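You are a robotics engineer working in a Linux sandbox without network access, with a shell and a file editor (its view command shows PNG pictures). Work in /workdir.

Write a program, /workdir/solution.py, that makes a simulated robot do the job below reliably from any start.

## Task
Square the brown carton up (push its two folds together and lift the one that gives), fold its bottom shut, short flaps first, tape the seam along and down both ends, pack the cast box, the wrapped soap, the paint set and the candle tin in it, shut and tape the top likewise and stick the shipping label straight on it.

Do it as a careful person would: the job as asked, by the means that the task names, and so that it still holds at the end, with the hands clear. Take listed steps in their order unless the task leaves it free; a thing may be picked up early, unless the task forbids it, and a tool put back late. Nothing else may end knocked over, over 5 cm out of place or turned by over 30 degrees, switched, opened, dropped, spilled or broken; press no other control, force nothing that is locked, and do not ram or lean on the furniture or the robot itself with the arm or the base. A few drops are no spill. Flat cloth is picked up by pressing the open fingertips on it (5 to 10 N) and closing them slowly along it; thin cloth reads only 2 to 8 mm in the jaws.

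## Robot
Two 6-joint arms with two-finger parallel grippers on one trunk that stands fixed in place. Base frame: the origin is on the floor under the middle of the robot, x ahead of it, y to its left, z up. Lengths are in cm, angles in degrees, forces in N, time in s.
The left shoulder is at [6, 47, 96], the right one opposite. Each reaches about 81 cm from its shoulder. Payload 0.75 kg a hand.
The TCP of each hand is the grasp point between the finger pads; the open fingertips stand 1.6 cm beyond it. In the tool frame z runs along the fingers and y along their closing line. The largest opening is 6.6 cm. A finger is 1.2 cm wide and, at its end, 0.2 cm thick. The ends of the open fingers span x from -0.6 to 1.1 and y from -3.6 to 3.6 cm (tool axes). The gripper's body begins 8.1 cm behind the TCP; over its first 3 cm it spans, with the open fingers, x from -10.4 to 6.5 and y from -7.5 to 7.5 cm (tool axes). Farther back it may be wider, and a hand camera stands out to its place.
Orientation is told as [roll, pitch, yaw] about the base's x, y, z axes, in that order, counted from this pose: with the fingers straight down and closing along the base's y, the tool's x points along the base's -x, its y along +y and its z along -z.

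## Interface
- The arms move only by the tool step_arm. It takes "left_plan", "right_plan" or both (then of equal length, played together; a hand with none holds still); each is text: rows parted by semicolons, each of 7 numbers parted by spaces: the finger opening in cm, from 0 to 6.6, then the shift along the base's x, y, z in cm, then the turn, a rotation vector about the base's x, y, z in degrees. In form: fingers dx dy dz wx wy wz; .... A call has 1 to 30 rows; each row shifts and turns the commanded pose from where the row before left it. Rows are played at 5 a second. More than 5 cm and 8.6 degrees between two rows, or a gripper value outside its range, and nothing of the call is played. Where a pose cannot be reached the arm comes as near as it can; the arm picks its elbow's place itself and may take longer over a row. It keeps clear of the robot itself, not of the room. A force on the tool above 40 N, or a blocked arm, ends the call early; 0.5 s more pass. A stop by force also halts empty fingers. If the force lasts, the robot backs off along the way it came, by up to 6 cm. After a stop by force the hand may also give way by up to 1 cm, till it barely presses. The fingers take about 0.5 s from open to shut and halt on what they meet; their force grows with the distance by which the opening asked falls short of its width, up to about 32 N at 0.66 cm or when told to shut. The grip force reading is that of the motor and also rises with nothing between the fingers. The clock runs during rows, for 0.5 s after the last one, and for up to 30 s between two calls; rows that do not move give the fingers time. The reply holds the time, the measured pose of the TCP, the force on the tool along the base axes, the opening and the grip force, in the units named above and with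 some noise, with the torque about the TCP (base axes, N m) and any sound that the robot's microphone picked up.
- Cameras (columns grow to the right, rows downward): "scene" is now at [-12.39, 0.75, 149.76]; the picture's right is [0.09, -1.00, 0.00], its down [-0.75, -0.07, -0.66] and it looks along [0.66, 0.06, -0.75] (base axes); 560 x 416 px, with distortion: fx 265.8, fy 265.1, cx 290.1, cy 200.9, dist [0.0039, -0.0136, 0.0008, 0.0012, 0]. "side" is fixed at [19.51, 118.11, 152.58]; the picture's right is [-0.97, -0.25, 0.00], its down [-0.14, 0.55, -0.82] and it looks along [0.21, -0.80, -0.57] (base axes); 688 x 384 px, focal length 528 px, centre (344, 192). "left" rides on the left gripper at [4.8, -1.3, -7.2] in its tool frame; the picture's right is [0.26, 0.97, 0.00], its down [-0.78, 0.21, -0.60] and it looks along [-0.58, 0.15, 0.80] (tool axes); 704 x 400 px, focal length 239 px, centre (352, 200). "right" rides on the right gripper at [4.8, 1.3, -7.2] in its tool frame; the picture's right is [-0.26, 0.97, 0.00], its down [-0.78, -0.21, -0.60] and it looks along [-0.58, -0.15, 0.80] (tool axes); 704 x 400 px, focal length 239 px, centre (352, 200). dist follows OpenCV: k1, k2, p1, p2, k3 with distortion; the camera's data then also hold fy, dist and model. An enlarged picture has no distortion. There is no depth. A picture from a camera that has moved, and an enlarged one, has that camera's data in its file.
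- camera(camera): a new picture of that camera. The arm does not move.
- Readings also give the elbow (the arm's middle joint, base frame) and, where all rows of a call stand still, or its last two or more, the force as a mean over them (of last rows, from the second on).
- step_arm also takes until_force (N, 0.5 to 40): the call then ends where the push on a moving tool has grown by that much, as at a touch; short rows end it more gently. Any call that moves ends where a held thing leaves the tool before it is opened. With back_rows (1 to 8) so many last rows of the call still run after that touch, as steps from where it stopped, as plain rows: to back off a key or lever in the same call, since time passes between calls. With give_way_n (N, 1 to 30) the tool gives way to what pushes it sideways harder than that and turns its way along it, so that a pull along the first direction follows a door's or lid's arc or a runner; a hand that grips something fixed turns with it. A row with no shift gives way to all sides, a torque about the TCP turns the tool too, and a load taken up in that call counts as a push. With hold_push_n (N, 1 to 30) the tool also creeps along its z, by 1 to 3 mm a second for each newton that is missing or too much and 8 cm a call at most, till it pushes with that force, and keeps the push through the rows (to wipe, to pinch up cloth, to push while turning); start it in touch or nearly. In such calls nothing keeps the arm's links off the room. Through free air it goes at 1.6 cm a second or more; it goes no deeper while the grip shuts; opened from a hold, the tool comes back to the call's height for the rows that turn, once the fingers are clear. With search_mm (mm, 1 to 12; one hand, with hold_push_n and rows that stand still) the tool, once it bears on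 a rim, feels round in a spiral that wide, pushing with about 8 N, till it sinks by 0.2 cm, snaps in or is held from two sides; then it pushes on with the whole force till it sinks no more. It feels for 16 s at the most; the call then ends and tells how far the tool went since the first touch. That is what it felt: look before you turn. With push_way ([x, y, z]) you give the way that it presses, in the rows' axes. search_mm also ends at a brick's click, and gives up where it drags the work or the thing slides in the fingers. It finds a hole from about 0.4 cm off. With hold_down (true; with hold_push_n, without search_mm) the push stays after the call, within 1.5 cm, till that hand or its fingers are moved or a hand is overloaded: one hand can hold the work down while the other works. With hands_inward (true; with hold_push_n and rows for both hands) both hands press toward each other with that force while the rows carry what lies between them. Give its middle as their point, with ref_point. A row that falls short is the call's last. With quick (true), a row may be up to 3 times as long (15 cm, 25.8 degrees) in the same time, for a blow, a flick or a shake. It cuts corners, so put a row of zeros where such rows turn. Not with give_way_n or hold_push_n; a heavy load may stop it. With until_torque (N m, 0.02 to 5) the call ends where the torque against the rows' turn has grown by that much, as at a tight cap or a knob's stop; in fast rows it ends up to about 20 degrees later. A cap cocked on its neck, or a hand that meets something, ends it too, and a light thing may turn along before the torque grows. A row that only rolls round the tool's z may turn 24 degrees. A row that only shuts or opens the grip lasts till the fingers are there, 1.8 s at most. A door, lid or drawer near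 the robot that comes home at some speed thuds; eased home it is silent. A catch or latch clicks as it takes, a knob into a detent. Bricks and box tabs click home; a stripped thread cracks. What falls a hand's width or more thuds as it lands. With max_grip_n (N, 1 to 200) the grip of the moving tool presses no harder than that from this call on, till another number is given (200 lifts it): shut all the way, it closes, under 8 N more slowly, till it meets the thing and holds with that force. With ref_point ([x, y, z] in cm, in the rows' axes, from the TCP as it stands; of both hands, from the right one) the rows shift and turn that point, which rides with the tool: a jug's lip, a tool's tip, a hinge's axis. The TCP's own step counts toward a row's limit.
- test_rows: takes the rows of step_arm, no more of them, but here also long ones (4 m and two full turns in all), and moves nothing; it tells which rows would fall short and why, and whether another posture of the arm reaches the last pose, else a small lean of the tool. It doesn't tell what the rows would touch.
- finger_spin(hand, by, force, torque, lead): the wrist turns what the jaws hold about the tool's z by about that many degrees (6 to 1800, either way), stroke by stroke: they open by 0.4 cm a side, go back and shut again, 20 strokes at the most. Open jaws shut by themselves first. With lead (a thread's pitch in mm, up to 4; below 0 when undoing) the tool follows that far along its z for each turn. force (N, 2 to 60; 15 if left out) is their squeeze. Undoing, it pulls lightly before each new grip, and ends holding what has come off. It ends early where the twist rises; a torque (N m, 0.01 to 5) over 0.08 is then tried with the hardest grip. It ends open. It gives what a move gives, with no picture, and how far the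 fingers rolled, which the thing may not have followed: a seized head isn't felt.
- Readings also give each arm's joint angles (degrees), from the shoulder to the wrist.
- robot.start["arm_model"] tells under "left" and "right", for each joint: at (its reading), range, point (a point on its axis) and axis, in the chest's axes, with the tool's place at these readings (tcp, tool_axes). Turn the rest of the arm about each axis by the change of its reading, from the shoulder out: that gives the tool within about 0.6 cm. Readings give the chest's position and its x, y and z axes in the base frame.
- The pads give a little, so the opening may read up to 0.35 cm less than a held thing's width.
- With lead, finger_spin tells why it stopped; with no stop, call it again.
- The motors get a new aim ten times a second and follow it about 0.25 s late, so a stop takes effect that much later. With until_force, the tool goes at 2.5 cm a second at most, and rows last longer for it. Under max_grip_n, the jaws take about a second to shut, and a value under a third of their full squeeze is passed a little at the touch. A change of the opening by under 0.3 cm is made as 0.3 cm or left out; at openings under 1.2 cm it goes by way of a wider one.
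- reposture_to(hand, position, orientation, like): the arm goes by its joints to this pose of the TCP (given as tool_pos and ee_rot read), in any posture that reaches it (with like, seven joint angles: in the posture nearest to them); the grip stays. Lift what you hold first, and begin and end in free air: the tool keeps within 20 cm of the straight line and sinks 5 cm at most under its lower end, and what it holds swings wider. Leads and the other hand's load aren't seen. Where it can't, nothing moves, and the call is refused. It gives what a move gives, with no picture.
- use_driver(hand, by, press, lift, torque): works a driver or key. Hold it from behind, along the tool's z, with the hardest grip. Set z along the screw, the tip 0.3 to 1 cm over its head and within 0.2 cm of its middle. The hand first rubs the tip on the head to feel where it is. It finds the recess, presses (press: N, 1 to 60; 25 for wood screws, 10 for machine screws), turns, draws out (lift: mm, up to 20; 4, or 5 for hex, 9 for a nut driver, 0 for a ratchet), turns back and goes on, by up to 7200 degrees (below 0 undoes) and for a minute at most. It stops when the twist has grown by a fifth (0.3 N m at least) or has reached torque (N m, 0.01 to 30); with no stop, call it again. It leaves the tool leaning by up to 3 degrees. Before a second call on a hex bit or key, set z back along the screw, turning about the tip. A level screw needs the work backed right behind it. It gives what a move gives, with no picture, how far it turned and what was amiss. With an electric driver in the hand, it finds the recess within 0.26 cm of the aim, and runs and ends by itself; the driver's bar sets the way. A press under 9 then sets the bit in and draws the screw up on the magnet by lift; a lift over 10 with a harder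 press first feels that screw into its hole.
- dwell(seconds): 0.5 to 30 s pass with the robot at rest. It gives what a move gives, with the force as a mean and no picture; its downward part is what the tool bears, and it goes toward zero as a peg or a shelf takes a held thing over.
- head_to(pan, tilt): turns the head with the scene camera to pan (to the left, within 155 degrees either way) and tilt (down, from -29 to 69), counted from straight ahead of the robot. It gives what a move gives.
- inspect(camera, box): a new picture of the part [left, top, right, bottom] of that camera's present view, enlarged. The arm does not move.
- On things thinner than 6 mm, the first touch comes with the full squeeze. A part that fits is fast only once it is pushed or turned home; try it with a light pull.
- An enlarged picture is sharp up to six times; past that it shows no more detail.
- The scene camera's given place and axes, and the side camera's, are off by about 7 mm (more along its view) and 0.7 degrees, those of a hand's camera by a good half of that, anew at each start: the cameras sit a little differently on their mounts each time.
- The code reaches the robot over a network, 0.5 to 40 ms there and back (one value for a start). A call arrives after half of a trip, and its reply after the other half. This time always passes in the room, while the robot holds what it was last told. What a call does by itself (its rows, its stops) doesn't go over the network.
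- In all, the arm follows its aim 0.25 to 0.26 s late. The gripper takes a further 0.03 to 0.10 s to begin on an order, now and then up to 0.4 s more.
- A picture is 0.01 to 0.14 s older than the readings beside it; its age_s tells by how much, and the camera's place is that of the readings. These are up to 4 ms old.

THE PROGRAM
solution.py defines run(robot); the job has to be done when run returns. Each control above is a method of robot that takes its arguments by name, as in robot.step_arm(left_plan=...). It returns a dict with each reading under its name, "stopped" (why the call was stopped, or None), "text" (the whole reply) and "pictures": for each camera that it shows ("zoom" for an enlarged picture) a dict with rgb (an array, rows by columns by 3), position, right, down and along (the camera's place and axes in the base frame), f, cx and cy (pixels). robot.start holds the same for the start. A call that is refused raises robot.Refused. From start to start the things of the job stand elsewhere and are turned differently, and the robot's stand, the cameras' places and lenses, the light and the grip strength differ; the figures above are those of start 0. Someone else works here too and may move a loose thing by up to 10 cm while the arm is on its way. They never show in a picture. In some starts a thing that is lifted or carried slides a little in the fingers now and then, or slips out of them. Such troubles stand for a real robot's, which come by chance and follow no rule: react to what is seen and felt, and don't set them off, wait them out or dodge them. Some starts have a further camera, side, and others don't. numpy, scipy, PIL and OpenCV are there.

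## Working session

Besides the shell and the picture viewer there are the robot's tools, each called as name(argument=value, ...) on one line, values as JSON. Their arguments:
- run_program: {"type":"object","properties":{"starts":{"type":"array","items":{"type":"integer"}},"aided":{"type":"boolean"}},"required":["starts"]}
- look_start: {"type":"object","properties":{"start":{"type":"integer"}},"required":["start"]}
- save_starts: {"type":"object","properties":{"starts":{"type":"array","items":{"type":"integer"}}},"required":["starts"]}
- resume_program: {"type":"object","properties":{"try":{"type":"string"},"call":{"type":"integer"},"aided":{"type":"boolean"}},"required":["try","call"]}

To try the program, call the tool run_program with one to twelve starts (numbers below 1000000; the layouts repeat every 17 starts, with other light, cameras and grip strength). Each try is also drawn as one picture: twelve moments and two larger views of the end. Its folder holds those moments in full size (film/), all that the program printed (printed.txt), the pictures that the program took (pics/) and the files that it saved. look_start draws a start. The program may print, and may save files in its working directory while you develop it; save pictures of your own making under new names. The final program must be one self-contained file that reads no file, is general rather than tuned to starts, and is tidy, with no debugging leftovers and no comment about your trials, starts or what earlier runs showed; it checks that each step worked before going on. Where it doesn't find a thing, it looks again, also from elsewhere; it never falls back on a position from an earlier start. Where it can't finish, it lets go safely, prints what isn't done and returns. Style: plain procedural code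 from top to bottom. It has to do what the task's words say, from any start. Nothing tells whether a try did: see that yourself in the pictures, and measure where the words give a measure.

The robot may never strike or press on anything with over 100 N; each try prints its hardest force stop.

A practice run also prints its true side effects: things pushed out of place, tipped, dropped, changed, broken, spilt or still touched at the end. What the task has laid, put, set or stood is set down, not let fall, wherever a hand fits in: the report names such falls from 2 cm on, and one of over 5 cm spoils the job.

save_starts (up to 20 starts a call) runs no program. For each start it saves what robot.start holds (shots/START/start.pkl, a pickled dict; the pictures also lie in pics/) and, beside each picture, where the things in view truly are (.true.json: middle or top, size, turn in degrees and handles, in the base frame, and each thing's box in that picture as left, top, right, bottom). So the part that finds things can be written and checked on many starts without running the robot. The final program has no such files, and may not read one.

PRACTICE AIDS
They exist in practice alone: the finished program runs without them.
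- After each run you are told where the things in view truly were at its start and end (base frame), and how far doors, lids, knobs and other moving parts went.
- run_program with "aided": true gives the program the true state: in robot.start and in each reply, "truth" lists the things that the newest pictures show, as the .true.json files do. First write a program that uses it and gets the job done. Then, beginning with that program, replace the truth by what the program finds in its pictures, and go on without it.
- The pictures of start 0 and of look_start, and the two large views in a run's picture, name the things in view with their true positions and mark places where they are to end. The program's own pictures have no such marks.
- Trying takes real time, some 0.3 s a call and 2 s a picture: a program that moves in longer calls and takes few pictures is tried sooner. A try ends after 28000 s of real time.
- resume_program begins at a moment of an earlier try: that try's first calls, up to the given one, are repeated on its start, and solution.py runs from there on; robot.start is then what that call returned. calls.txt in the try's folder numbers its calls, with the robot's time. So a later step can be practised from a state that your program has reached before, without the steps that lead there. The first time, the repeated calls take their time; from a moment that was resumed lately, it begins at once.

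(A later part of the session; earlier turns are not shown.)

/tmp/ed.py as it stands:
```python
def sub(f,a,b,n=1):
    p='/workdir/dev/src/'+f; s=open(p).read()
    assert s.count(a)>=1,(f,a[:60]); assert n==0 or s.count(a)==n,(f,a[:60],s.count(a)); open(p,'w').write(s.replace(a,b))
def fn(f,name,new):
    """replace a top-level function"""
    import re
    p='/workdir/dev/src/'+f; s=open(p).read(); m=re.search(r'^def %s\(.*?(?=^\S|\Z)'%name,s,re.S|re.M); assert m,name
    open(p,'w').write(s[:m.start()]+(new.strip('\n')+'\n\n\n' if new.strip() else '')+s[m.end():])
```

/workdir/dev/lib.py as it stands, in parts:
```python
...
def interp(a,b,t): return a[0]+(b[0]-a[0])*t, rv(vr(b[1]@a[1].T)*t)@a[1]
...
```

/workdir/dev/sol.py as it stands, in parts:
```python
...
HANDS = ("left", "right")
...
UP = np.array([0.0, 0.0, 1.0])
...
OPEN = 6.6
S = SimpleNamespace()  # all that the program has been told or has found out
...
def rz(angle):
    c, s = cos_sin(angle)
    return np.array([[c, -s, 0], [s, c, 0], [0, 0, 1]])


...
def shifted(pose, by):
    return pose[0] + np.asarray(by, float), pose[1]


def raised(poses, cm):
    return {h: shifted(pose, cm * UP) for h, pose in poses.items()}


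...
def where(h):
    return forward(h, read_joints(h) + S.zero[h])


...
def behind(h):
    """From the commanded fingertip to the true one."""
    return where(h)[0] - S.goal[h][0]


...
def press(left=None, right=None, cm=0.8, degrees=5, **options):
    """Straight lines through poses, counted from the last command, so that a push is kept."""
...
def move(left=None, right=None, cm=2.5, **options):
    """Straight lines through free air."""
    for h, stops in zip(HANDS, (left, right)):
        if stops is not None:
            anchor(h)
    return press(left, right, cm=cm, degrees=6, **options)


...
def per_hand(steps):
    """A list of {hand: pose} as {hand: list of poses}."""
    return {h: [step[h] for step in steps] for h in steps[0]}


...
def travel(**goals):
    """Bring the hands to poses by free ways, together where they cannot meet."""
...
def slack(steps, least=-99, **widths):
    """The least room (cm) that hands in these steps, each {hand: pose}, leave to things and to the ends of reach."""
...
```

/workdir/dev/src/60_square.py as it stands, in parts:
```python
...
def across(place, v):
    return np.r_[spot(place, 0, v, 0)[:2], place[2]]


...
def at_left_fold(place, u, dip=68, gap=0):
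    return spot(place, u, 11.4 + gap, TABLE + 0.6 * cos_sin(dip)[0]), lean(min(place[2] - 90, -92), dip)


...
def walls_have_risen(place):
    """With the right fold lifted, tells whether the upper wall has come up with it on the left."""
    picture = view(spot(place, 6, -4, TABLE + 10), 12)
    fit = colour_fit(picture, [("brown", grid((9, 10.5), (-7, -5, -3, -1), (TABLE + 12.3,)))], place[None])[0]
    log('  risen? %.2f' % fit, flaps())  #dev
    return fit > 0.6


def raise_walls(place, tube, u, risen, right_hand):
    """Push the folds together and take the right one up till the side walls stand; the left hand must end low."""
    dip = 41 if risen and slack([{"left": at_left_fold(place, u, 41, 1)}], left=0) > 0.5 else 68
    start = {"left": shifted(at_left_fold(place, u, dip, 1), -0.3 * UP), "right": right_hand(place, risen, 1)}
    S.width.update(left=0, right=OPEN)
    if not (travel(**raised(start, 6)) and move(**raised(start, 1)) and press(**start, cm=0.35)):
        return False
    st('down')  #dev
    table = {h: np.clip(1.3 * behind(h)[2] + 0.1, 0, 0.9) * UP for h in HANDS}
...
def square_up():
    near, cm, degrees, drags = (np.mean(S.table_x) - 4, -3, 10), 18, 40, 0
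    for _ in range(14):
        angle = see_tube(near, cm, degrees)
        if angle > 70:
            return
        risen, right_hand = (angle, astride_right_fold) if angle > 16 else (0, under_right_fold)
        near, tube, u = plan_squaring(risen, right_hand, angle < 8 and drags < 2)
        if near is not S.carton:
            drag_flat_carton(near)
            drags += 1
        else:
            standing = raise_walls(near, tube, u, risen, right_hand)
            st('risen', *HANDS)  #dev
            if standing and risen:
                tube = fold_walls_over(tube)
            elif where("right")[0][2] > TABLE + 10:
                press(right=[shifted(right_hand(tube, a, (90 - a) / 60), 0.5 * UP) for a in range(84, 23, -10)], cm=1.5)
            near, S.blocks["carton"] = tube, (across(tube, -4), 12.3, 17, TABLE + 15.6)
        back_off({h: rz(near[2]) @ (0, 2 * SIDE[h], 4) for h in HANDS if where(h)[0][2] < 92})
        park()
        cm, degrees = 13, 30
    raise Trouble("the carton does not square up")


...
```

run_program(starts=[222,224,231,233,220,237], aided=true)

```text
start 222: the program ran to its end; ended at 73 s after 45 calls; force stops 0; side effects: order carton right is still touched; order carton back is still touched; order carton left is still touched; picture: runs/087_start222/film.png
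truly, at the start (base frame, cm): brown carton middle [32.7, -12.4, 74.2], turned -61.0 degrees; cast box middle [27.0, 10.8, 75.5], turned -88.0 degrees; brown carton inside top [29.1, -14.4, 81.8], turned -61.0 degrees; wrapped soap middle [37.3, 16.9, 75.3], turned 11.0 degrees; paint set middle [26.4, -44.4, 75.6], turned -85.0 degrees; candle tin middle [26.5, 32.8, 75.8], turned 105.0 degrees; shipping label middle [53.3, 16.7, 81.5], turned -76.0 degrees; brown carton back wall middle [40.0, -25.5, 75.1], turned to 178.0 degrees (shut 90.0, open 0.0); red tape gun middle [48.2, -49.1, 76.9], turned 18.0 degrees; brown carton back top flap middle [47.6, -21.3, 75.1], turned to 0.0 degrees (shut 90.0, open 0.0); brown carton left top flap middle [38.2, -5.3, 74.8], turned to 0.0 degrees (shut 90.0, open 0.0); brown carton back bottom flap middle [32.5, -29.7, 75.1], turned to 0.0 degrees (shut 90.0, open 0.0); brown carton left wall middle [31.0, -9.3, 74.8], turned to 2.0 degrees (shut 90.0, open 0.0); brown carton front top flap middle [40.3, -8.2, 74.2], turned to 0.0 degrees (shut 90.0, open 0.0); label feeder middle [55.8, 17.3, 77.7], turned -76.0 degrees; brown carton left bottom flap middle [23.8, -13.3, 74.8], turned to 0.0 degrees (shut 90.0, open 0.0)
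truly, at the end (base frame, cm): brown carton middle [38.8, -4.3, 74.2], turned -62.0 degrees; cast box middle [27.0, 10.8, 75.5], turned -88.0 degrees; brown carton inside top [35.0, -6.4, 81.9], turned -62.0 degrees; wrapped soap middle [37.3, 16.9, 75.3], turned 11.0 degrees; paint set middle [26.4, -44.4, 75.6], turned -85.0 degrees; candle tin middle [26.5, 32.8, 75.8], turned 105.0 degrees; shipping label middle [53.3, 16.7, 81.5], turned -76.0 degrees; brown carton left wall middle [36.4, -0.1, 78.7], turned to 33.4 degrees (shut 90.0, open 0.0); brown carton right wall middle [46.9, -19.7, 78.4], turned to 33.4 degrees (shut 90.0, open 0.0); brown carton left top flap middle [43.7, 3.8, 78.8], turned to 0.0 degrees (shut 90.0, open 0.0); brown carton right top flap middle [54.2, -15.8, 78.4], turned to 0.0 degrees (shut 90.0, open 0.0); brown carton back wall middle [44.6, -15.4, 82.9], turned to 146.6 degrees (shut 90.0, open 0.0); brown carton left bottom flap middle [29.2, -4.0, 78.6], turned to 0.0 degrees (shut 90.0, open 0.0); brown carton right bottom flap middle [39.7, -23.6, 78.3], turned to 0.0 degrees (shut 90.0, open 0.0); brown carton front top flap middle [46.4, -0.3, 74.3], turned to 0.1 degrees (shut 90.0, open 0.0); brown carton back top flap middle [52.2, -11.3, 82.9], turned to 0.0 degrees (shut 90.0, open 0.0)
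truly, parts that move: brown carton back wall turns from 90 (shut) to 0 (open) degrees: 178 at the start, 146.6 to 178 on the way, 146.6 at the end; brown carton back top flap turns from 90 (shut) to 0 (open) degrees: 0 at the start, 0 to 0 on the way, 0 at the end; brown carton left top flap turns from 90 (shut) to 0 (open) degrees: 0 at the start, 0 to 0 on the way, 0 at the end; brown carton back bottom flap turns from 90 (shut) to 0 (open) degrees: 0 at the start, 0 to 0 on the way, 0 at the end; brown carton left wall turns from 90 (shut) to 0 (open) degrees: 2 at the start, 2 to 33.4 on the way, 33.4 at the end; brown carton front top flap turns from 90 (shut) to 0 (open) degrees: 0 at the start, 0 to 0.1 on the way, 0.1 at the end; brown carton left bottom flap turns from 90 (shut) to 0 (open) degrees: 0 at the start, 0 to 0 on the way, 0 at the end; brown carton front bottom flap turns from 90 (shut) to 0 (open) degrees: 0 at the start, 0 to 0.8 on the way, 0.8 at the end

start 224: the program ran to its end; ended at 66 s after 39 calls; force stops 0; side effects: none; picture: runs/087_start224/film.png
truly, at the start (base frame, cm): brown carton middle [39.5, -15.3, 74.2], turned -64.0 degrees; cast box middle [30.8, 26.5, 75.5], turned 46.0 degrees; brown carton inside top [35.7, -17.2, 81.8], turned -64.0 degrees; wrapped soap middle [28.6, 10.8, 75.3], turned -73.0 degrees; paint set middle [23.4, -33.4, 75.6], turned -103.0 degrees; candle tin middle [41.3, 27.5, 75.8], turned -148.0 degrees; shipping label middle [40.7, 11.0, 81.5], turned -126.0 degrees; label feeder middle [42.8, 9.5, 77.7], turned -126.0 degrees; brown carton front bottom flap middle [31.7, -19.1, 74.2], turned to 0.0 degrees (shut 90.0, open 0.0); brown carton left bottom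 flap middle [30.5, -15.7, 74.8], turned to 0.0 degrees (shut 90.0, open 0.0); brown carton left wall middle [37.9, -12.2, 74.8], turned to 2.0 degrees (shut 90.0, open 0.0); brown carton back bottom flap middle [38.2, -32.6, 75.1], turned to 0.0 degrees (shut 90.0, open 0.0); brown carton back wall middle [46.0, -28.8, 75.1], turned to 178.0 degrees (shut 90.0, open 0.0); brown carton right bottom flap middle [40.1, -35.6, 74.4], turned to -0.0 degrees (shut 90.0, open 0.0); brown carton left top flap middle [45.4, -8.6, 74.8], turned to 0.0 degrees (shut 90.0, open 0.0); brown carton front top flap middle [47.2, -11.6, 74.2], turned to 0.0 degrees (shut 90.0, open 0.0)
truly, at the end (base frame, cm): brown carton middle [34.8, -12.0, 74.2], turned -77.0 degrees; cast box middle [30.8, 26.5, 75.5], turned 46.0 degrees; brown carton inside top [30.7, -13.0, 81.8], turned -77.0 degrees; wrapped soap middle [28.6, 10.8, 75.3], turned -73.0 degrees; paint set middle [23.4, -33.4, 75.6], turned -103.0 degrees; candle tin middle [41.3, 27.5, 75.8], turned -148.0 degrees; shipping label middle [40.7, 11.0, 81.5], turned -126.0 degrees; red tape gun middle [45.0, -54.9, 76.9], turned 34.0 degrees; brown carton right bottom flap middle [31.1, -32.0, 74.4], turned to 0.0 degrees (shut 90.0, open 0.0); brown carton back bottom flap middle [29.9, -28.6, 75.1], turned to 0.0 degrees (shut 90.0, open 0.0); brown carton right wall middle [39.1, -30.1, 74.4], turned to 2.0 degrees (shut 90.0, open 0.0); brown carton back wall middle [38.3, -26.6, 75.1], turned to 178.0 degrees (shut 90.0, open 0.0)
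truly, parts that move: brown carton front bottom flap turns from 90 (shut) to 0 (open) degrees: 0 at the start, 0 to 0.1 on the way, 0.1 at the end; brown carton left bottom flap turns from 90 (shut) to 0 (open) degrees: 0 at the start, 0 to 0 on the way, 0 at the end; brown carton left wall turns from 90 (shut) to 0 (open) degrees: 2 at the start, 2 to 2 on the way, 2 at the end; brown carton back bottom flap turns from 90 (shut) to 0 (open) degrees: 0 at the start, 0 to 0 on the way, 0 at the end; brown carton back wall turns from 90 (shut) to 0 (open) degrees: 178 at the start, 178 to 178 on the way, 178 at the end; brown carton right bottom flap turns from 90 (shut) to 0 (open) degrees: -0 at the start, -0 to -0 on the way, 0 at the end; brown carton left top flap turns from 90 (shut) to 0 (open) degrees: 0 at the start, -1.1 to 0 on the way, -1.1 at the end; brown carton front top flap turns from 90 (shut) to 0 (open) degrees: 0 at the start, 0 to 1.2 on the way, 1.2 at the end

start 231: the program ran to its end; ended at 69 s after 45 calls; force stops 0; side effects: order carton right is still touched; order carton back is still touched; order carton left is still touched; order carton left bottom is still touched; picture: runs/087_start231/film.png
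truly, at the start (base frame, cm): brown carton middle [29.0, -16.5, 74.2], turned -68.0 degrees; cast box middle [30.4, 16.9, 75.5], turned -149.0 degrees; brown carton inside top [25.1, -18.1, 81.8], turned -68.0 degrees; wrapped soap middle [34.8, 6.1, 75.3], turned 45.0 degrees; paint set middle [22.0, -46.4, 75.6], turned -85.0 degrees; candle tin middle [38.5, 31.1, 75.8], turned 73.0 degrees; shipping label middle [49.3, 10.4, 81.5], turned -72.0 degrees; brown carton back top flap middle [42.7, -27.1, 75.1], turned to 0.0 degrees (shut 90.0, open 0.0); brown carton left top flap middle [35.3, -10.1, 74.8], turned to 0.0 degrees (shut 90.0, open 0.0); brown carton back wall middle [34.7, -30.4, 75.1], turned to 178.0 degrees (shut 90.0, open 0.0); label feeder middle [51.8, 11.2, 77.7], turned -72.0 degrees; brown carton front top flap middle [37.0, -13.2, 74.2], turned to 0.0 degrees (shut 90.0, open 0.0); brown carton left wall middle [27.7, -13.3, 74.8], turned to 2.0 degrees (shut 90.0, open 0.0); brown carton back bottom flap middle [26.7, -33.6, 75.1], turned to 0.0 degrees (shut 90.0, open 0.0); leaflet middle [69.1, -23.7, 87.3], turned -94.0 degrees; brown carton left bottom flap middle [20.0, -16.4, 74.8], turned to 0.0 degrees (shut 90.0, open 0.0)
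truly, at the end (base frame, cm): brown carton middle [30.6, -11.7, 74.7], turned -69.0 degrees; cast box middle [30.4, 16.9, 75.5], turned -149.0 degrees; brown carton inside top [26.5, -12.9, 82.3], turned -69.0 degrees; wrapped soap middle [34.8, 6.1, 75.3], turned 45.0 degrees; paint set middle [22.0, -46.4, 75.6], turned -85.0 degrees; candle tin middle [38.5, 31.1, 75.8], turned 73.0 degrees; shipping label middle [49.3, 10.4, 81.5], turned -72.0 degrees; brown carton left wall middle [28.9, -7.4, 78.3], turned to 27.7 degrees (shut 90.0, open 0.0); brown carton right wall middle [37.0, -28.1, 78.9], turned to 27.7 degrees (shut 90.0, open 0.0); brown carton left top flap middle [36.6, -4.4, 78.3], turned to 0.0 degrees (shut 90.0, open 0.0); brown carton right top flap middle [44.7, -25.0, 78.9], turned to -0.0 degrees (shut 90.0, open 0.0); brown carton back wall middle [35.3, -23.8, 82.6], turned to 152.3 degrees (shut 90.0, open 0.0); brown carton left bottom flap middle [21.2, -10.5, 78.2], turned to 2.2 degrees (shut 90.0, open 0.0); brown carton right bottom flap middle [29.3, -31.1, 78.9], turned to 0.0 degrees (shut 90.0, open 0.0); brown carton front top flap middle [38.6, -8.6, 74.7], turned to 0.1 degrees (shut 90.0, open 0.0); brown carton back top flap middle [43.3, -20.6, 82.6], turned to 0.0 degrees (shut 90.0, open 0.0)
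truly, parts that move: brown carton back top flap turns from 90 (shut) to 0 (open) degrees: 0 at the start, 0 to 0 on the way, 0 at the end; brown carton left top flap turns from 90 (shut) to 0 (open) degrees: 0 at the start, 0 to 0 on the way, 0 at the end; brown carton back wall turns from 90 (shut) to 0 (open) degrees: 178 at the start, 152.3 to 178 on the way, 152.3 at the end; brown carton front top flap turns from 90 (shut) to 0 (open) degrees: 0 at the start, 0 to 0.1 on the way, 0.1 at the end; brown carton left wall turns from 90 (shut) to 0 (open) degrees: 2 at the start, 2 to 27.7 on the way, 27.7 at the end; brown carton back bottom flap turns from 90 (shut) to 0 (open) degrees: 0 at the start, 0 to 0 on the way, 0 at the end; brown carton left bottom flap turns from 90 (shut) to 0 (open) degrees: 0 at the start, 0 to 2.2 on the way, 2.2 at the end; brown carton front bottom flap turns from 90 (shut) to 0 (open) degrees: 0 at the start, -0.7 to 0.1 on the way, -0.7 at the end

start 233: the program ran to its end; ended at 53 s after 37 calls; force stops 0; side effects: order carton right is still touched; order carton back is still touched; order carton left is still touched; picture: runs/087_start233/film.png
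truly, at the start (base frame, cm): brown carton middle [35.4, -4.7, 74.2], turned -70.0 degrees; cast box middle [30.7, 17.3, 75.5], turned 102.0 degrees; brown carton inside top [31.4, -6.2, 81.8], turned -70.0 degrees; wrapped soap middle [39.7, 15.3, 75.3], turned -71.0 degrees; paint set middle [27.2, -38.6, 75.6], turned -92.0 degrees; candle tin middle [54.2, 14.5, 75.8], turned -126.0 degrees; shipping label middle [37.6, 32.4, 81.5], turned -91.0 degrees; brown carton left bottom flap middle [26.4, -4.3, 74.8], turned to 0.0 degrees (shut 90.0, open 0.0); brown carton front bottom flap middle [27.3, -7.7, 74.2], turned to 0.0 degrees (shut 90.0, open 0.0); label feeder middle [40.2, 32.3, 77.7], turned -91.0 degrees; brown carton left wall middle [34.2, -1.4, 74.8], turned to 2.0 degrees (shut 90.0, open 0.0); brown carton left top flap middle [41.9, 1.4, 74.8], turned to 0.0 degrees (shut 90.0, open 0.0); brown carton back bottom flap middle [32.4, -21.8, 75.1], turned to 0.0 degrees (shut 90.0, open 0.0); brown carton back wall middle [40.5, -18.8, 75.1], turned to 178.0 degrees (shut 90.0, open 0.0); brown carton front top flap middle [43.5, -1.8, 74.2], turned to 0.0 degrees (shut 90.0, open 0.0); brown carton back top flap middle [48.6, -15.8, 75.1], turned to 0.0 degrees (shut 90.0, open 0.0)
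truly, at the end (base frame, cm): brown carton middle [35.2, -4.4, 74.3], turned -71.0 degrees; cast box middle [30.7, 17.3, 75.5], turned 102.0 degrees; brown carton inside top [31.1, -5.8, 81.9], turned -71.0 degrees; wrapped soap middle [39.7, 15.3, 75.3], turned -71.0 degrees; paint set middle [27.2, -38.6, 75.6], turned -92.0 degrees; candle tin middle [54.2, 14.5, 75.8], turned -126.0 degrees; shipping label middle [37.6, 32.4, 81.5], turned -91.0 degrees; brown carton left wall middle [33.5, 0.3, 78.9], turned to 35.1 degrees (shut 90.0, open 0.0); brown carton right wall middle [40.6, -20.8, 78.6], turned to 35.1 degrees (shut 90.0, open 0.0); brown carton left top flap middle [41.3, 2.9, 79.0], turned to 0.0 degrees (shut 90.0, open 0.0); brown carton right top flap middle [48.4, -18.1, 78.7], turned to -0.0 degrees (shut 90.0, open 0.0); brown carton left bottom flap middle [25.7, -2.4, 78.8], turned to 0.0 degrees (shut 90.0, open 0.0); brown carton back wall middle [39.0, -16.1, 83.2], turned to 144.9 degrees (shut 90.0, open 0.0); brown carton right bottom flap middle [32.8, -23.4, 78.5], turned to -0.0 degrees (shut 90.0, open 0.0); brown carton back top flap middle [47.2, -13.3, 83.4], turned to 0.0 degrees (shut 90.0, open 0.0); brown carton front top flap middle [43.4, -1.7, 74.4], turned to -0.0 degrees (shut 90.0, open 0.0)
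truly, parts that move: brown carton left bottom flap turns from 90 (shut) to 0 (open) degrees: 0 at the start, 0 to 0 on the way, 0 at the end; brown carton front bottom flap turns from 90 (shut) to 0 (open) degrees: 0 at the start, 0 to 0.7 on the way, 0.7 at the end; brown carton left wall turns from 90 (shut) to 0 (open) degrees: 2 at the start, 2 to 35.1 on the way, 35.1 at the end; brown carton left top flap turns from 90 (shut) to 0 (open) degrees: 0 at the start, 0 to 0 on the way, 0 at the end; brown carton back bottom flap turns from 90 (shut) to 0 (open) degrees: 0 at the start, 0 to 0 on the way, 0 at the end; brown carton back wall turns from 90 (shut) to 0 (open) degrees: 178 at the start, 144.9 to 178 on the way, 144.9 at the end; brown carton front top flap turns from 90 (shut) to 0 (open) degrees: 0 at the start, 0 to 0 on the way, -0 at the end; brown carton back top flap turns from 90 (shut) to 0 (open) degrees: 0 at the start, 0 to 0 on the way, 0 at the end

start 220: the program ran to its end; ended at 97 s after 45 calls; force stops 0; side effects: order carton right is still touched; order carton back is still touched; order carton left is still touched; order carton back top is still touched; picture: runs/087_start220/film.png
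truly, at the start (base frame, cm): brown carton middle [35.8, 2.5, 74.2], turned -64.0 degrees; cast box middle [29.8, 22.7, 75.5], turned 0.0 degrees; brown carton inside top [32.1, 0.6, 81.8], turned -64.0 degrees; wrapped soap middle [40.3, 26.5, 75.3], turned -84.0 degrees; paint set middle [26.2, -32.1, 75.6], turned -53.0 degrees; candle tin middle [39.8, 48.3, 75.8], turned -37.0 degrees; shipping label middle [51.2, 25.9, 81.5], turned -107.0 degrees; brown carton left wall middle [34.3, 5.6, 74.8], turned to 2.0 degrees (shut 90.0, open 0.0); brown carton back wall middle [42.5, -11.0, 75.1], turned to 178.0 degrees (shut 90.0, open 0.0); brown carton front bottom flap middle [28.1, -1.4, 74.2], turned to 0.0 degrees (shut 90.0, open 0.0); brown carton left bottom flap middle [26.9, 1.9, 74.8], turned to 0.0 degrees (shut 90.0, open 0.0); brown carton back bottom flap middle [34.8, -14.8, 75.1], turned to 0.0 degrees (shut 90.0, open 0.0); brown carton front top flap middle [43.6, 6.3, 74.2], turned to 0.0 degrees (shut 90.0, open 0.0); brown carton left top flap middle [41.7, 9.3, 74.8], turned to 0.0 degrees (shut 90.0, open 0.0); brown carton back top flap middle [50.2, -7.1, 75.1], turned to 0.0 degrees (shut 90.0, open 0.0); label feeder middle [53.7, 25.1, 77.7], turned -107.0 degrees
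truly, at the end (base frame, cm): brown carton middle [37.1, 8.1, 74.2], turned -69.0 degrees; cast box middle [29.8, 22.7, 75.5], turned 0.0 degrees; brown carton inside top [33.1, 6.5, 81.9], turned -69.0 degrees; wrapped soap middle [40.3, 26.5, 75.3], turned -84.0 degrees; paint set middle [26.2, -32.1, 75.6], turned -53.0 degrees; candle tin middle [39.8, 48.3, 75.8], turned -37.0 degrees; shipping label middle [51.2, 25.9, 81.5], turned -107.0 degrees; brown carton left wall middle [35.3, 12.6, 78.8], turned to 33.8 degrees (shut 90.0, open 0.0); brown carton left top flap middle [43.0, 15.6, 78.8], turned to 0.0 degrees (shut 90.0, open 0.0); brown carton right wall middle [43.4, -8.1, 78.4], turned to 33.8 degrees (shut 90.0, open 0.0); brown carton right top flap middle [51.1, -5.1, 78.5], turned to -0.0 degrees (shut 90.0, open 0.0); brown carton back wall middle [41.6, -3.5, 82.9], turned to 146.2 degrees (shut 90.0, open 0.0); brown carton front top flap middle [45.1, 11.2, 74.3], turned to 0.0 degrees (shut 90.0, open 0.0); brown carton back top flap middle [49.6, -0.4, 83.1], turned to -0.4 degrees (shut 90.0, open 0.0); brown carton left bottom flap middle [27.6, 9.6, 78.7], turned to -0.0 degrees (shut 90.0, open 0.0); brown carton right bottom flap middle [35.7, -11.1, 78.3], turned to -0.0 degrees (shut 90.0, open 0.0)
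truly, parts that move: brown carton left wall turns from 90 (shut) to 0 (open) degrees: 2 at the start, 2 to 33.8 on the way, 33.8 at the end; brown carton back wall turns from 90 (shut) to 0 (open) degrees: 178 at the start, 146.2 to 178 on the way, 146.2 at the end; brown carton front bottom flap turns from 90 (shut) to 0 (open) degrees: 0 at the start, 0 to 0.5 on the way, 0.5 at the end; brown carton left bottom flap turns from 90 (shut) to 0 (open) degrees: 0 at the start, 0 to 0 on the way, -0 at the end; brown carton back bottom flap turns from 90 (shut) to 0 (open) degrees: 0 at the start, 0 to 0 on the way, 0 at the end; brown carton front top flap turns from 90 (shut) to 0 (open) degrees: 0 at the start, 0 to 0 on the way, 0 at the end; brown carton left top flap turns from 90 (shut) to 0 (open) degrees: 0 at the start, 0 to 0 on the way, 0 at the end; brown carton back top flap turns from 90 (shut) to 0 (open) degrees: 0 at the start, -0.4 to 0 on the way, -0.4 at the end

start 237: the program ran to its end; ended at 39 s after 31 calls; force stops 0; side effects: none; picture: runs/087_start237/film.png
truly, at the start (base frame, cm): cast box middle [29.8, 22.7, 75.5], turned 0.0 degrees; brown carton inside top [32.1, 0.6, 81.8], turned -64.0 degrees; wrapped soap middle [40.3, 26.5, 75.3], turned -84.0 degrees; paint set middle [26.2, -32.1, 75.6], turned -53.0 degrees; candle tin middle [39.8, 48.3, 75.8], turned -37.0 degrees; shipping label middle [51.2, 25.9, 81.5], turned -107.0 degrees; label feeder middle [53.7, 25.1, 77.7], turned -107.0 degrees; brown carton left bottom flap middle [26.9, 1.9, 74.8], turned to 0.0 degrees (shut 90.0, open 0.0); brown carton front bottom flap middle [28.1, -1.4, 74.2], turned to 0.0 degrees (shut 90.0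, open 0.0); brown carton back bottom flap middle [34.8, -14.8, 75.1], turned to 0.0 degrees (shut 90.0, open 0.0); brown carton left wall middle [34.3, 5.6, 74.8], turned to 2.0 degrees (shut 90.0, open 0.0); brown carton left top flap middle [41.7, 9.3, 74.8], turned to 0.0 degrees (shut 90.0, open 0.0); brown carton back wall middle [42.5, -11.0, 75.1], turned to 178.0 degrees (shut 90.0, open 0.0); brown carton front top flap middle [43.6, 6.3, 74.2], turned to 0.0 degrees (shut 90.0, open 0.0); brown carton back top flap middle [50.2, -7.1, 75.1], turned to 0.0 degrees (shut 90.0, open 0.0)
truly, at the end (base frame, cm): brown carton middle [35.8, 2.5, 74.2], turned -64.0 degrees; cast box middle [29.8, 22.7, 75.5], turned 0.0 degrees; brown carton inside top [32.1, 0.6, 81.8], turned -64.0 degrees; wrapped soap middle [40.3, 26.5, 75.3], turned -84.0 degrees; paint set middle [26.2, -32.1, 75.6], turned -53.0 degrees; candle tin middle [39.8, 48.3, 75.8], turned -37.0 degrees; shipping label middle [51.2, 25.9, 81.5], turned -107.0 degrees; candle jar middle [36.0, -80.5, 77.0], turned -90.0 degrees; candle jar middle [45.5, -80.5, 77.0], turned -90.0 degrees; red tape gun middle [49.1, -35.4, 76.9], turned 20.0 degrees
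truly, parts that move: brown carton left bottom flap turns from 90 (shut) to 0 (open) degrees: 0 at the start, 0 to 0 on the way, 0 at the end; brown carton front bottom flap turns from 90 (shut) to 0 (open) degrees: 0 at the start, 0 to 0 on the way, 0 at the end; brown carton back bottom flap turns from 90 (shut) to 0 (open) degrees: 0 at the start, 0 to 0 on the way, 0 at the end; brown carton left wall turns from 90 (shut) to 0 (open) degrees: 2 at the start, 2 to 2 on the way, 2 at the end; brown carton left top flap turns from 90 (shut) to 0 (open) degrees: 0 at the start, 0 to 0 on the way, 0 at the end; brown carton back wall turns from 90 (shut) to 0 (open) degrees: 178 at the start, 178 to 178 on the way, 178 at the end; brown carton front top flap turns from 90 (shut) to 0 (open) degrees: 0 at the start, 0 to 0 on the way, 0 at the end; brown carton back top flap turns from 90 (shut) to 0 (open) degrees: 0 at the start, 0 to 0 on the way, 0 at the end
```

```bash
cd /workdir; for s in 222 224 231 233 220 237; do echo "-- $s"; ./lgs 087_start$s 2 2 "chose\|tube\|==" 190; done
```

```text
-- 222
 34 on r e(0.1,-0.0,0.6) F(-4,-4,15) | (32.8,-12.3,74.2) -61 0
 35 dragged r e(0.4,0.1,0.5) F(-10,-10,14) | (39.2,-4.6,74.3) -61 1
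 42 down l(34.4,6.8,74.3) e(-0.1,-0.2,0.6) F(-6,10,13) w0.0 r(53.3,-27.6,74.2) e(0.0,0.1,0.3) F(-16,-5,11) | (39.2,-4.6,74.2) -61 0
 43 near l(34.4,6.8,74.4) e(-0.0,-0.2,0.2) F(2,-2,-2) w0.0 r(53.1,-27.4,74.2) e(0.3,-0.5,-0.3) F(11,-1,1) | (39.2,-4.6,74.2) -61 0
 44 in l(34.3,6.8,74.4) e(-0.1,-0.2,0.2) F(1,1,0) w0.0 r(52.5,-26.6,74.2) e(0.4,-1.0,-0.5) F(12,-4,-2) | (39.0,-4.2,74.2) -61 0
 45 TOP 0.27 68 0 l e(-0.1,-0.2,0.2) F(-1,3,1) w0.0 r e(1.0,-1.4,-0.7) F(1,-7,-1) lw=33 | (38.8,-4.3,74.2) -62 1
-- 224
 34 on r e(-0.0,-0.1,0.6) F(-3,-1,14) | (39.6,-15.3,74.2) -64 0
 35 dragged r e(1.0,-0.7,0.6) F(8,-5,12) | (35.3,-12.3,74.2) -75 0
 39 skip 0.27 68 0
 39 skip 0.27 60 0
 39 skip 0.5 68 0
 39 skip 0.1 68 0
 39 skip 0.27 60 90
 39 skip 0.5 60 90
-- 231
 34 on r e(-0.0,-0.0,0.6) F(-8,-6,25) | (29.1,-16.5,74.2) -68 0
 35 dragged r e(0.5,0.2,0.7) F(-7,-8,18) | (30.9,-12.5,74.3) -67 1
 42 down l(27.3,-0.9,74.3) e(0.1,0.1,0.5) F(-4,11,12) w0.0 r(40.8,-38.3,74.3) e(0.0,-0.1,0.5) F(-7,-3,14) | (30.9,-12.5,74.2) -67 0
 43 near l(27.4,-1.0,74.3) e(0.1,0.0,0.2) F(-2,3,-1) w0.0 r(40.1,-37.6,74.4) e(-0.3,-0.3,-0.2) F(4,-3,-0) | (30.9,-12.5,74.2) -67 0
 44 in l(27.3,-1.0,74.2) e(0.1,0.1,0.1) F(-2,5,-1) w0.0 r(39.8,-36.8,74.4) e(-0.1,-0.8,-0.4) F(8,-6,-4) | (30.6,-11.8,74.2) -68 0
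 45 TOP 0.27 68 0 l e(0.1,0.2,0.1) F(-3,9,4) w0.0 r e(0.6,-1.6,-0.3) F(4,-13,-2) lw=28 | (30.6,-11.7,74.7) -69 2
-- 233
 34 down l(32.9,6.7,74.4) e(-0.0,-0.4,0.6) F(-5,12,20) w0.0 r(45.2,-30.5,74.4) e(-0.0,0.0,0.5) F(-8,-5,13) | (35.4,-4.7,74.2) -70 0
 35 near l(32.8,6.6,74.4) e(-0.1,-0.4,0.2) F(3,-3,1) w0.0 r(44.8,-29.9,74.4) e(-0.1,-0.3,-0.2) F(4,1,-2) | (35.4,-4.7,74.2) -70 0
 36 in l(32.9,6.6,74.4) e(-0.0,-0.4,0.2) F(3,1,3) w0.0 r(44.6,-29.4,74.4) e(0.2,-1.1,-0.5) F(8,-8,-3) | (35.3,-4.4,74.2) -71 0
 37 TOP 0.27 68 0 l e(-0.1,-0.3,0.2) F(-1,3,4) w0.0 r e(0.9,-1.3,-0.2) F(2,-9,1) lw=35 | (35.2,-4.4,74.3) -71 1
-- 220
 34 on l e(0.2,0.1,0.5) F(-0,-0,12) | (35.9,2.4,74.2) -64 0
 35 dragged l e(-0.1,-1.5,0.6) F(2,-13,11) | (37.9,7.4,74.2) -65 0
 42 down l(35.3,20.2,74.2) e(0.0,-0.3,0.4) F(-8,9,14) w0.0 r(49.0,-16.6,74.3) e(-0.0,0.1,0.4) F(-4,-3,7) | (38.1,7.9,74.2) -65 0
 43 near l(35.3,20.2,74.2) e(0.0,-0.3,0.2) F(0,1,2) w0.0 r(48.4,-15.9,74.3) e(-0.3,-0.1,-0.3) F(7,3,-2) | (38.0,8.0,74.2) -65 0
 44 in l(35.3,20.2,74.2) e(0.1,-0.3,0.2) F(0,2,0) w0.0 r(48.3,-15.7,74.3) e(0.2,-1.2,-0.5) F(4,-6,-0) | (37.7,8.1,74.2) -66 0
 45 TOP 0.27 68 0 l e(0.1,-0.1,0.2) F(-0,4,-0) w0.0 r e(1.1,-1.1,-0.6) F(7,-5,0) lw=34 | (37.1,8.1,74.2) -69 1
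-- 237
 31 skip 0.27 68 0
 31 skip 0.27 60 0
 31 skip 0.5 68 0
 31 skip 0.1 68 0
 31 skip 0.27 60 90
 31 skip 0.5 60 90
```

```bash
cd /workdir; for s in 224 237 220; do grep chose runs/087_start$s/log.txt; done; cd dev; python3 - <<'E'
from ed import *
fn('60_square.py','raise_walls','''
def raise_walls(place, tube, u, risen, right_hand, hover):
    """Push the folds together and take the right one up till the side walls stand; the left hand must end low."""
    dip = 41 if risen and slack([{"left": at_left_fold(place, u, 41, 1)}], left=0) > 0.5 else 68
    start = {"left": at_left_fold(place, u, dip, 0.8), "right": right_hand(place, risen, 1)}
    S.width.update(left=0, right=OPEN)
    if not (travel(**raised(start, 6)) and move(**raised(start, 1.2))
            and press(shifted(start["left"], -0.45 * UP), shifted(start["right"], -0.45 * UP * (not risen)), cm=0.35)):
        return False
    st('down', pos=True)  #dev
    table = {h: where(h)[0][2] - start[h][0][2] for h in HANDS}
    up = {"left": table["left"] - 0.15, "right": 0 if risen else table["right"] + hover}
    met, leftward, squeeze, top = across(place, 0.8), rz(place[2])[:, 1], 0, max(risen, 56)

    def hands(at, left_dip, angle):
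        fading = np.interp(angle, (36, 56), (1, 0))
        return {"left": shifted(at_left_fold(at, u, left_dip), up["left"] * UP),
                "right": shifted(right_hand(at, angle), fading * up["right"] * UP + squeeze * max(0, 1 - angle / 56) * leftward)}

    press(hands(met, dip, risen)["left"], [shifted(right_hand(place, risen, gap), up["right"] * UP) for gap in (1, 0.4)], cm=0.5)
    up["right"] -= 0 if risen else behind("right")[2]
    for _ in range(3):
        press(**hands(met, dip, risen), cm=0.5)
        st('in', pos=True)  #dev
        lack = 0.8 - (behind("left") - behind("right")) @ leftward
        if risen or lack < 0.2:
            break
        squeeze += min(1.3 * lack, 0.8)
    arc = [hands(met, dip, angle) for angle in np.linspace(risen, top, 10)]
    for first, last in ((0, 10),) if risen else ((0, 7), (7, 10)):
        if not press(**per_hand(arc[first:last]), cm=1.1, degrees=4):
            return False
        st('arc')  #dev
        if not risen and (np.linalg.norm(behind("right")) > 2.4 if first == 0 else not walls_have_risen(met)):
            press(**per_hand(arc[last - 1:0:-1] + [raised(start, 1.2)]), cm=1.1, degrees=4)
            return False
    rest = [hands(at, dip, top) for at in np.linspace(met, tube, 4)] + [hands(tube, 41, a) for a in (62, 70, 78, 86, 94)]
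    return press(**per_hand(rest), cm=1.1, degrees=4) and np.linalg.norm(behind("right")) < 2.4
''')
sub('60_square.py','''    for _ in range(14):
        angle = see_tube''','''    for hover in (0.27, 0.27, 0.27, 0.6, 0.45, 0.8, 0.1) * 2:
        angle = see_tube''')
sub('60_square.py','raise_walls(near, tube, u, risen, right_hand)\n','raise_walls(near, tube, u, risen, right_hand, hover)\n')
E
cd ..; cat dev/src/80_tape.py
```

```text
 31   chose (array([ 31.5 , -10.5 ,  25.72]), array([ 36.71, -21.31,   4.72]), 1) room 0.4
 39   chose (array([ 34.56, -12.06,  13.22]), array([ 35.25, -14.98,  13.22]), -2) room -0.3
 31   chose (array([35.43,  2.76, 26.14]), array([38.07, -2.62, 26.14]), 1) room -0.3
 31   chose (array([37.5 ,  9.  , 26.16]), array([42.79, -1.77, 26.16]), 3) room 0.6
 39   chose (array([37.64,  8.12, 24.69]), array([42.65, -2.78, 24.69]), 3) room -0.1
# ---------------------------------------------------------------- taping
# Lifted by its handle, the gun swings between the fingers till the handle's end rests on the hand.
# Its slip, a turn and a shift in its own frame, tells how far it is from that rest.
ROLLER, GRIP = np.array([14.15, -5.05, 0.1]), np.array([-5.3, -1.72, -1.4])
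GUN_IN_HAND = rx(180) @ ry(48)
GUN_UPRIGHT = np.array([[0, -1, 0], [0, 0, 1], [-1, 0, 0]])
GUN = np.vstack([drum(5.45, -2.6, 2.6, 3.8, 0.75)[::3], cuboid(3, 5.5, -2.8, 2.8, 14, -3.6), cuboid(2, 2.2, -1.7, 1.7, -14.4, -1.72)])
HELD_GUN = (GUN - GRIP) @ GUN_IN_HAND.T - TCP_TO_TIP
# The stroke: the roller's u and its height over the seam, then the gun's forward lean.
BEFORE_FAR_END = [(-15.5, 3, 14), (-14.3, -5.2, 2)]
UP_FAR_END = [(-9.5, -5.2, 1), (-9.5, -2.4, 3), (-9.5, 0.5, 6)]
OVER_FAR_EDGE = [(-11, 3.2, 8)]
ONTO_SEAM = [(-9.6, 2.4, 8), (-9.3, -0.4, 8), (-10, -0.4, 8), (-4, -0.4, 8)]
ALONG_SEAM = [(3.5, -0.4, 10), (10.6, -0.4, 10)]
ROUND_NEAR_EDGE = [(12.6, 1.7, 40), (13.9, 1.5, 75)]
DOWN_NEAR_END = [(13.8, -1.6, 75), (10.6, -1.6, 75), (10.6, -3.6, 71)]
TEAR_OFF = [(14, -3, 70), (15, 0.6, 50), (16, 8, 35)]


def gun_frames(slips):
    tip, R = where("right")
    axes = R @ GUN_IN_HAND @ turn(slips[..., :3])
    return np.concatenate([axes, (tip - R @ TCP_TO_TIP)[:, None] + axes @ (slips[..., 3:] - GRIP)[..., None]], axis=-1)


def see_gun(swing=4):
    """Measure the gun's slip, which may have changed by about so many degrees of swing; tells whether it was seen."""
    slip, spread, usual = S.slip, np.array([3, swing, 3, 0.4, 0.15, 0.3]), np.array([8, 40, 8, 1, 0.4, 0.6])
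    frame = gun_frames(slip)
    picture = named(placed(np.array([1, -1, 0]), frame), 17)
    picture["colours"][cv2.erode(np.uint8(picture["colours"] == list(COLOURS).index("dark")), np.ones((7, 7))) > 0] = 255
    shape = GUN_PARTS[int(frame[:, 2] @ (picture["eye"] - frame[:, 3]) < 12):]
    draws = np.random.default_rng(0).normal(size=(9, 1500, 6))
    for i, draw in enumerate(draws):
        slips = slip + spread * draw
        frame, tried = gun_frames(slip), gun_frames(slips)
        fit = colour_fit(picture, inner_points(picture, shape, frame), tried, IGNORED) - 0.03 * ((slips / usual) ** 2).sum(axis=1)
        if i:
            fit += 2 * edge_fit(picture, *edge_points(picture, shape + [("dark", drum(1.2, -2.6, 2.6, *ROLLER[:2]))], frame), tried)
        best = slips[np.argsort(fit)[-30:]]
        slip, spread = best.mean(axis=0), 0.3 * spread + 0.8 * best.std(axis=0)
    fit = fit_at(picture, shape, gun_frames(slip))
    if fit > 0.45:
        S.slip = slip
    gun_report('saw %.2f' % fit)  #dev
    return fit > 0.45


def with_gun(place, stops, aside=0):
    """The hand's poses that hold the roller flat and at these stops, as far as the wrist can make up for the slip."""
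    for share in (1, 0.5, 0):
        poses = []
        for u, height, forward_lean in stops:
            R = rz(place[2]) @ ry(forward_lean) @ GUN_UPRIGHT @ turn((0, 2, 0) - share * S.slip[:3]) @ GUN_IN_HAND.T
            roller = R @ GUN_IN_HAND @ turn(S.slip[:3]) @ (ROLLER - GRIP + S.slip[3:])
            poses.append((spot(place, u, aside - 0.3, S.flaps["hinge"] + 0.55 + height) - roller + R @ TCP_TO_TIP, R))
        if not S.slip.any() or min(reach("right", pose) for pose in poses) > 3:
            break
    return poses


def pinning(place):
    return spot(place, -3, -5.3, S.flaps["hinge"] + 1.2), lean(place[2] + 90, 45)


def taping_room(place, least):
    far = with_gun(place, BEFORE_FAR_END)
    return least_of(least, lambda: slack([{"left": pinning(place)}] + [{"right": pose} for pose in far], least),
                    lambda: slack([{"right": pose} for pose in with_gun(place, ALONG_SEAM + DOWN_NEAR_END[1:])], least - 1) + 1,
                    lambda: floor_room(hand_points(far[1], 2, [HELD_GUN]), [(0, 0, 0)]))


def on_gun_handle(place):
    poses = [(spot(place, GRIP[0] + 0.3, GRIP[1], TABLE + 0.45), lean(place[2] + 180 + twist, 90)) for twist in (0, 3, 6, 9)]
    return next((pose for pose in poses if reach("right", pose) > 5), poses[-1])


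def lay_gun_down():
    S.slip = np.zeros(6)
    put_back("right")
    note("tape gun", S.gun_rest)
    look_again("tape gun")


def take_gun(astray=False):
    """Lift the gun in a light grip, which lets it swing to its rest, and then hold it hard."""
    for force in (15, 12, 12, 10):
        S.width["right"] = OPEN
        come_to("tape gun", lambda place: {"right": shifted(on_gun_handle(place), 9 * UP)})
        place = S.places["tape gun"]
        if not astray and np.hypot(*(place - S.gun_rest)[:2]) > 4:
            S.gun_rest = place
        if move(right=shifted(on_gun_handle(place), 5 * UP)) and move(right=on_gun_handle(place), cm=1):
            jaws(force=force, right=0)
            st('gun', 'right')  #dev
            if 1.6 < opening("right") < 2.8 and lift(22, "right") and jaws(right=0) and opening("right") > 1.6:
                S.load["right"], S.taken_from["right"] = [HELD_GUN], (shifted(on_gun_handle(S.gun_rest), 0.5 * UP), 22, 1)
                forget("tape gun")
                if (see_gun(18) and S.slip[1] > -14) or astray:
                    return
                lay_gun_down()
                continue
        jaws(right=OPEN)
        back_off({"right": 8 * UP})
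        park("right")
    raise Trouble("I cannot take the tape gun")


def stroke(stops, aside=0, cm=0.6):
    """Draw the gun through some stops; tells what was heard: a rip as tape comes off the roll, a snap as it tears."""
    S.heard = ""
    drawn = press(right=with_gun(S.carton, stops, aside), cm=cm, degrees=3)
    gun_report(str(stops[-1]))  #dev
    if not drawn or np.linalg.norm(behind("right")) > 3.2:
        raise Snag
    return S.heard


def start_strip():
    """Tape up the far end and onto the seam, harder each time till it takes there in one piece; tells whether it did."""
    for harder, aside in ((0, 0), (0.7, 0), (1, -0.9), (1, 0.9), (1.5, 0)):
        if harder:
            lift(8, "right")
        travel(right=with_gun(S.carton, BEFORE_FAR_END)[0])
        see_gun()
        arrive(right=with_gun(S.carton, BEFORE_FAR_END, aside)[1])
        gun_report('pre')  #dev
        up = [(u + harder, height, forward_lean + 3 * harder) for u, height, forward_lean in UP_FAR_END]
        took = "rip" in stroke(up[:2], aside, cm=0.45)
        stroke(up[2:], aside, cm=0.45)
        stroke(OVER_FAR_EDGE)
        see_gun()
        arrive(right=with_gun(S.carton, ONTO_SEAM)[0])
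        if "snap" not in S.heard + stroke(ONTO_SEAM[1:]) and took:
            return True
    return False


def end_strip():
    """Tape round the near edge and down that end, a little to the side where it does not take, and tear the tape off."""
    stroke(ROUND_NEAR_EDGE)
    for aside in (-0.4, -1.2, 0.5):
        see_gun()
        arrive(right=with_gun(S.carton, DOWN_NEAR_END, aside)[0])
        gun_report('near')  #dev
        if "rip" in stroke(DOWN_NEAR_END[1:], aside, cm=0.4):
            break
        stroke([TEAR_OFF[0], ROUND_NEAR_EDGE[-1]], cm=0.9)
    stroke(TEAR_OFF, cm=0.9)


def pin_carton():
    S.width["left"] = OPEN
    move(left=[shifted(pinning(S.carton), 4 * UP), shifted(pinning(S.carton), 0.8 * UP)], cm=1.8)
    press(left=shifted(pinning(S.carton), -1.8 * UP), cm=0.7)
    st('pinned', 'left')  #dev


def tape_seam():
    """With the left hand on the shut flaps, tape from the far end to the near one; tells whether the far end took it."""
    take_gun()
    stuck, astride = False, opening("left") < 5
    try:
        stuck = start_strip()
        if astride:
            lift(4, "left")
            S.width["left"] = OPEN
            move(left=(spot(S.carton, 4, -14, S.flaps["hinge"] + 7), lean(S.carton[2] + 110, 42)))
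        follow_carton()
        for u, height, forward_lean in ALONG_SEAM:
            see_gun()
            stroke([(u - 5.5, height, forward_lean), (u, height, forward_lean)], cm=0.9)
        if astride:
            pin_carton()
        end_strip()
    except Snag:
        log('SNAG')  #dev
        back_off({"right": 10 * UP})
    lift(6, "left")
    S.busy = set()
    park("left")
    lay_gun_down()
    if np.hypot(*(S.places["tape gun"] - S.gun_rest)[:2]) > 3.5 or abs(wrap(S.places["tape gun"][2] - S.gun_rest[2])) > 22:
        take_gun(astray=True)
        lay_gun_down()
    return stuck


def tape_seen(hinge):
    """Which spots along the seam and down the near end are more orange than the card beside them."""
    top = hinge + 0.55
    picture = zoom(spot(S.carton, 2, 0, top - 2), 14)
    image = np.log(cv2.GaussianBlur(picture["rgb"].astype(np.float32), (0, 0), 1.5) + 4)

    def contrast(u, z):
        middle, beside = (cv2.remap(image[..., 0] - image[..., 2], *pixels_at(picture, grid((u,), vs, (z,)), S.carton[None]), cv2.INTER_LINEAR)
                          for vs in (np.linspace(-1.7, 1.7, 20), np.r_[-4.8:-3.2:10j, 3.2:4.8:10j]))
        return np.median(middle) - np.median(beside)

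    log('  tape', np.array([contrast(u, top) for u in np.linspace(-10, 10, 11)]), np.array([contrast(11.3, top - d) for d in (1.5, 2.5, 3.5, 4.5, 5.5)]))  #dev
    return [contrast(u, top) > 0.28 for u in np.linspace(-10, 10, 15)] + [contrast(11.3, top - down) > 0.045 for down in (1.5, 2.5, 3.5)]


def shut_and_tape(room_of):
    """Fold the upper flaps shut and tape them, again where the tape has gaps."""
    far = False
    for _ in range(3):
        if S.flaps["left"] == S.flaps["right"] == 90:
            S.width["left"] = OPEN
            come_to_carton(lambda place: {"left": shifted(pinning(place), 7 * UP)})
            pin_carton()
            S.busy = {"left"}
        else:
            fold_shut(room_of)
        far = tape_seam() or far
        see_carton({"left": 50}, {"right": 50}, {"left": 50, "right": 50})
        taped = all(tape_seen(S.flaps["hinge"]))
        far_wall_shot()  #dev
        if S.flaps["left"] == S.flaps["right"] == 90 and far and taped:
            return
    if min(S.flaps["left"], S.flaps["right"]) < 90:
        raise Trouble("the tape does not hold the flaps")
    S.doubts.append("the tape may have gaps")
```

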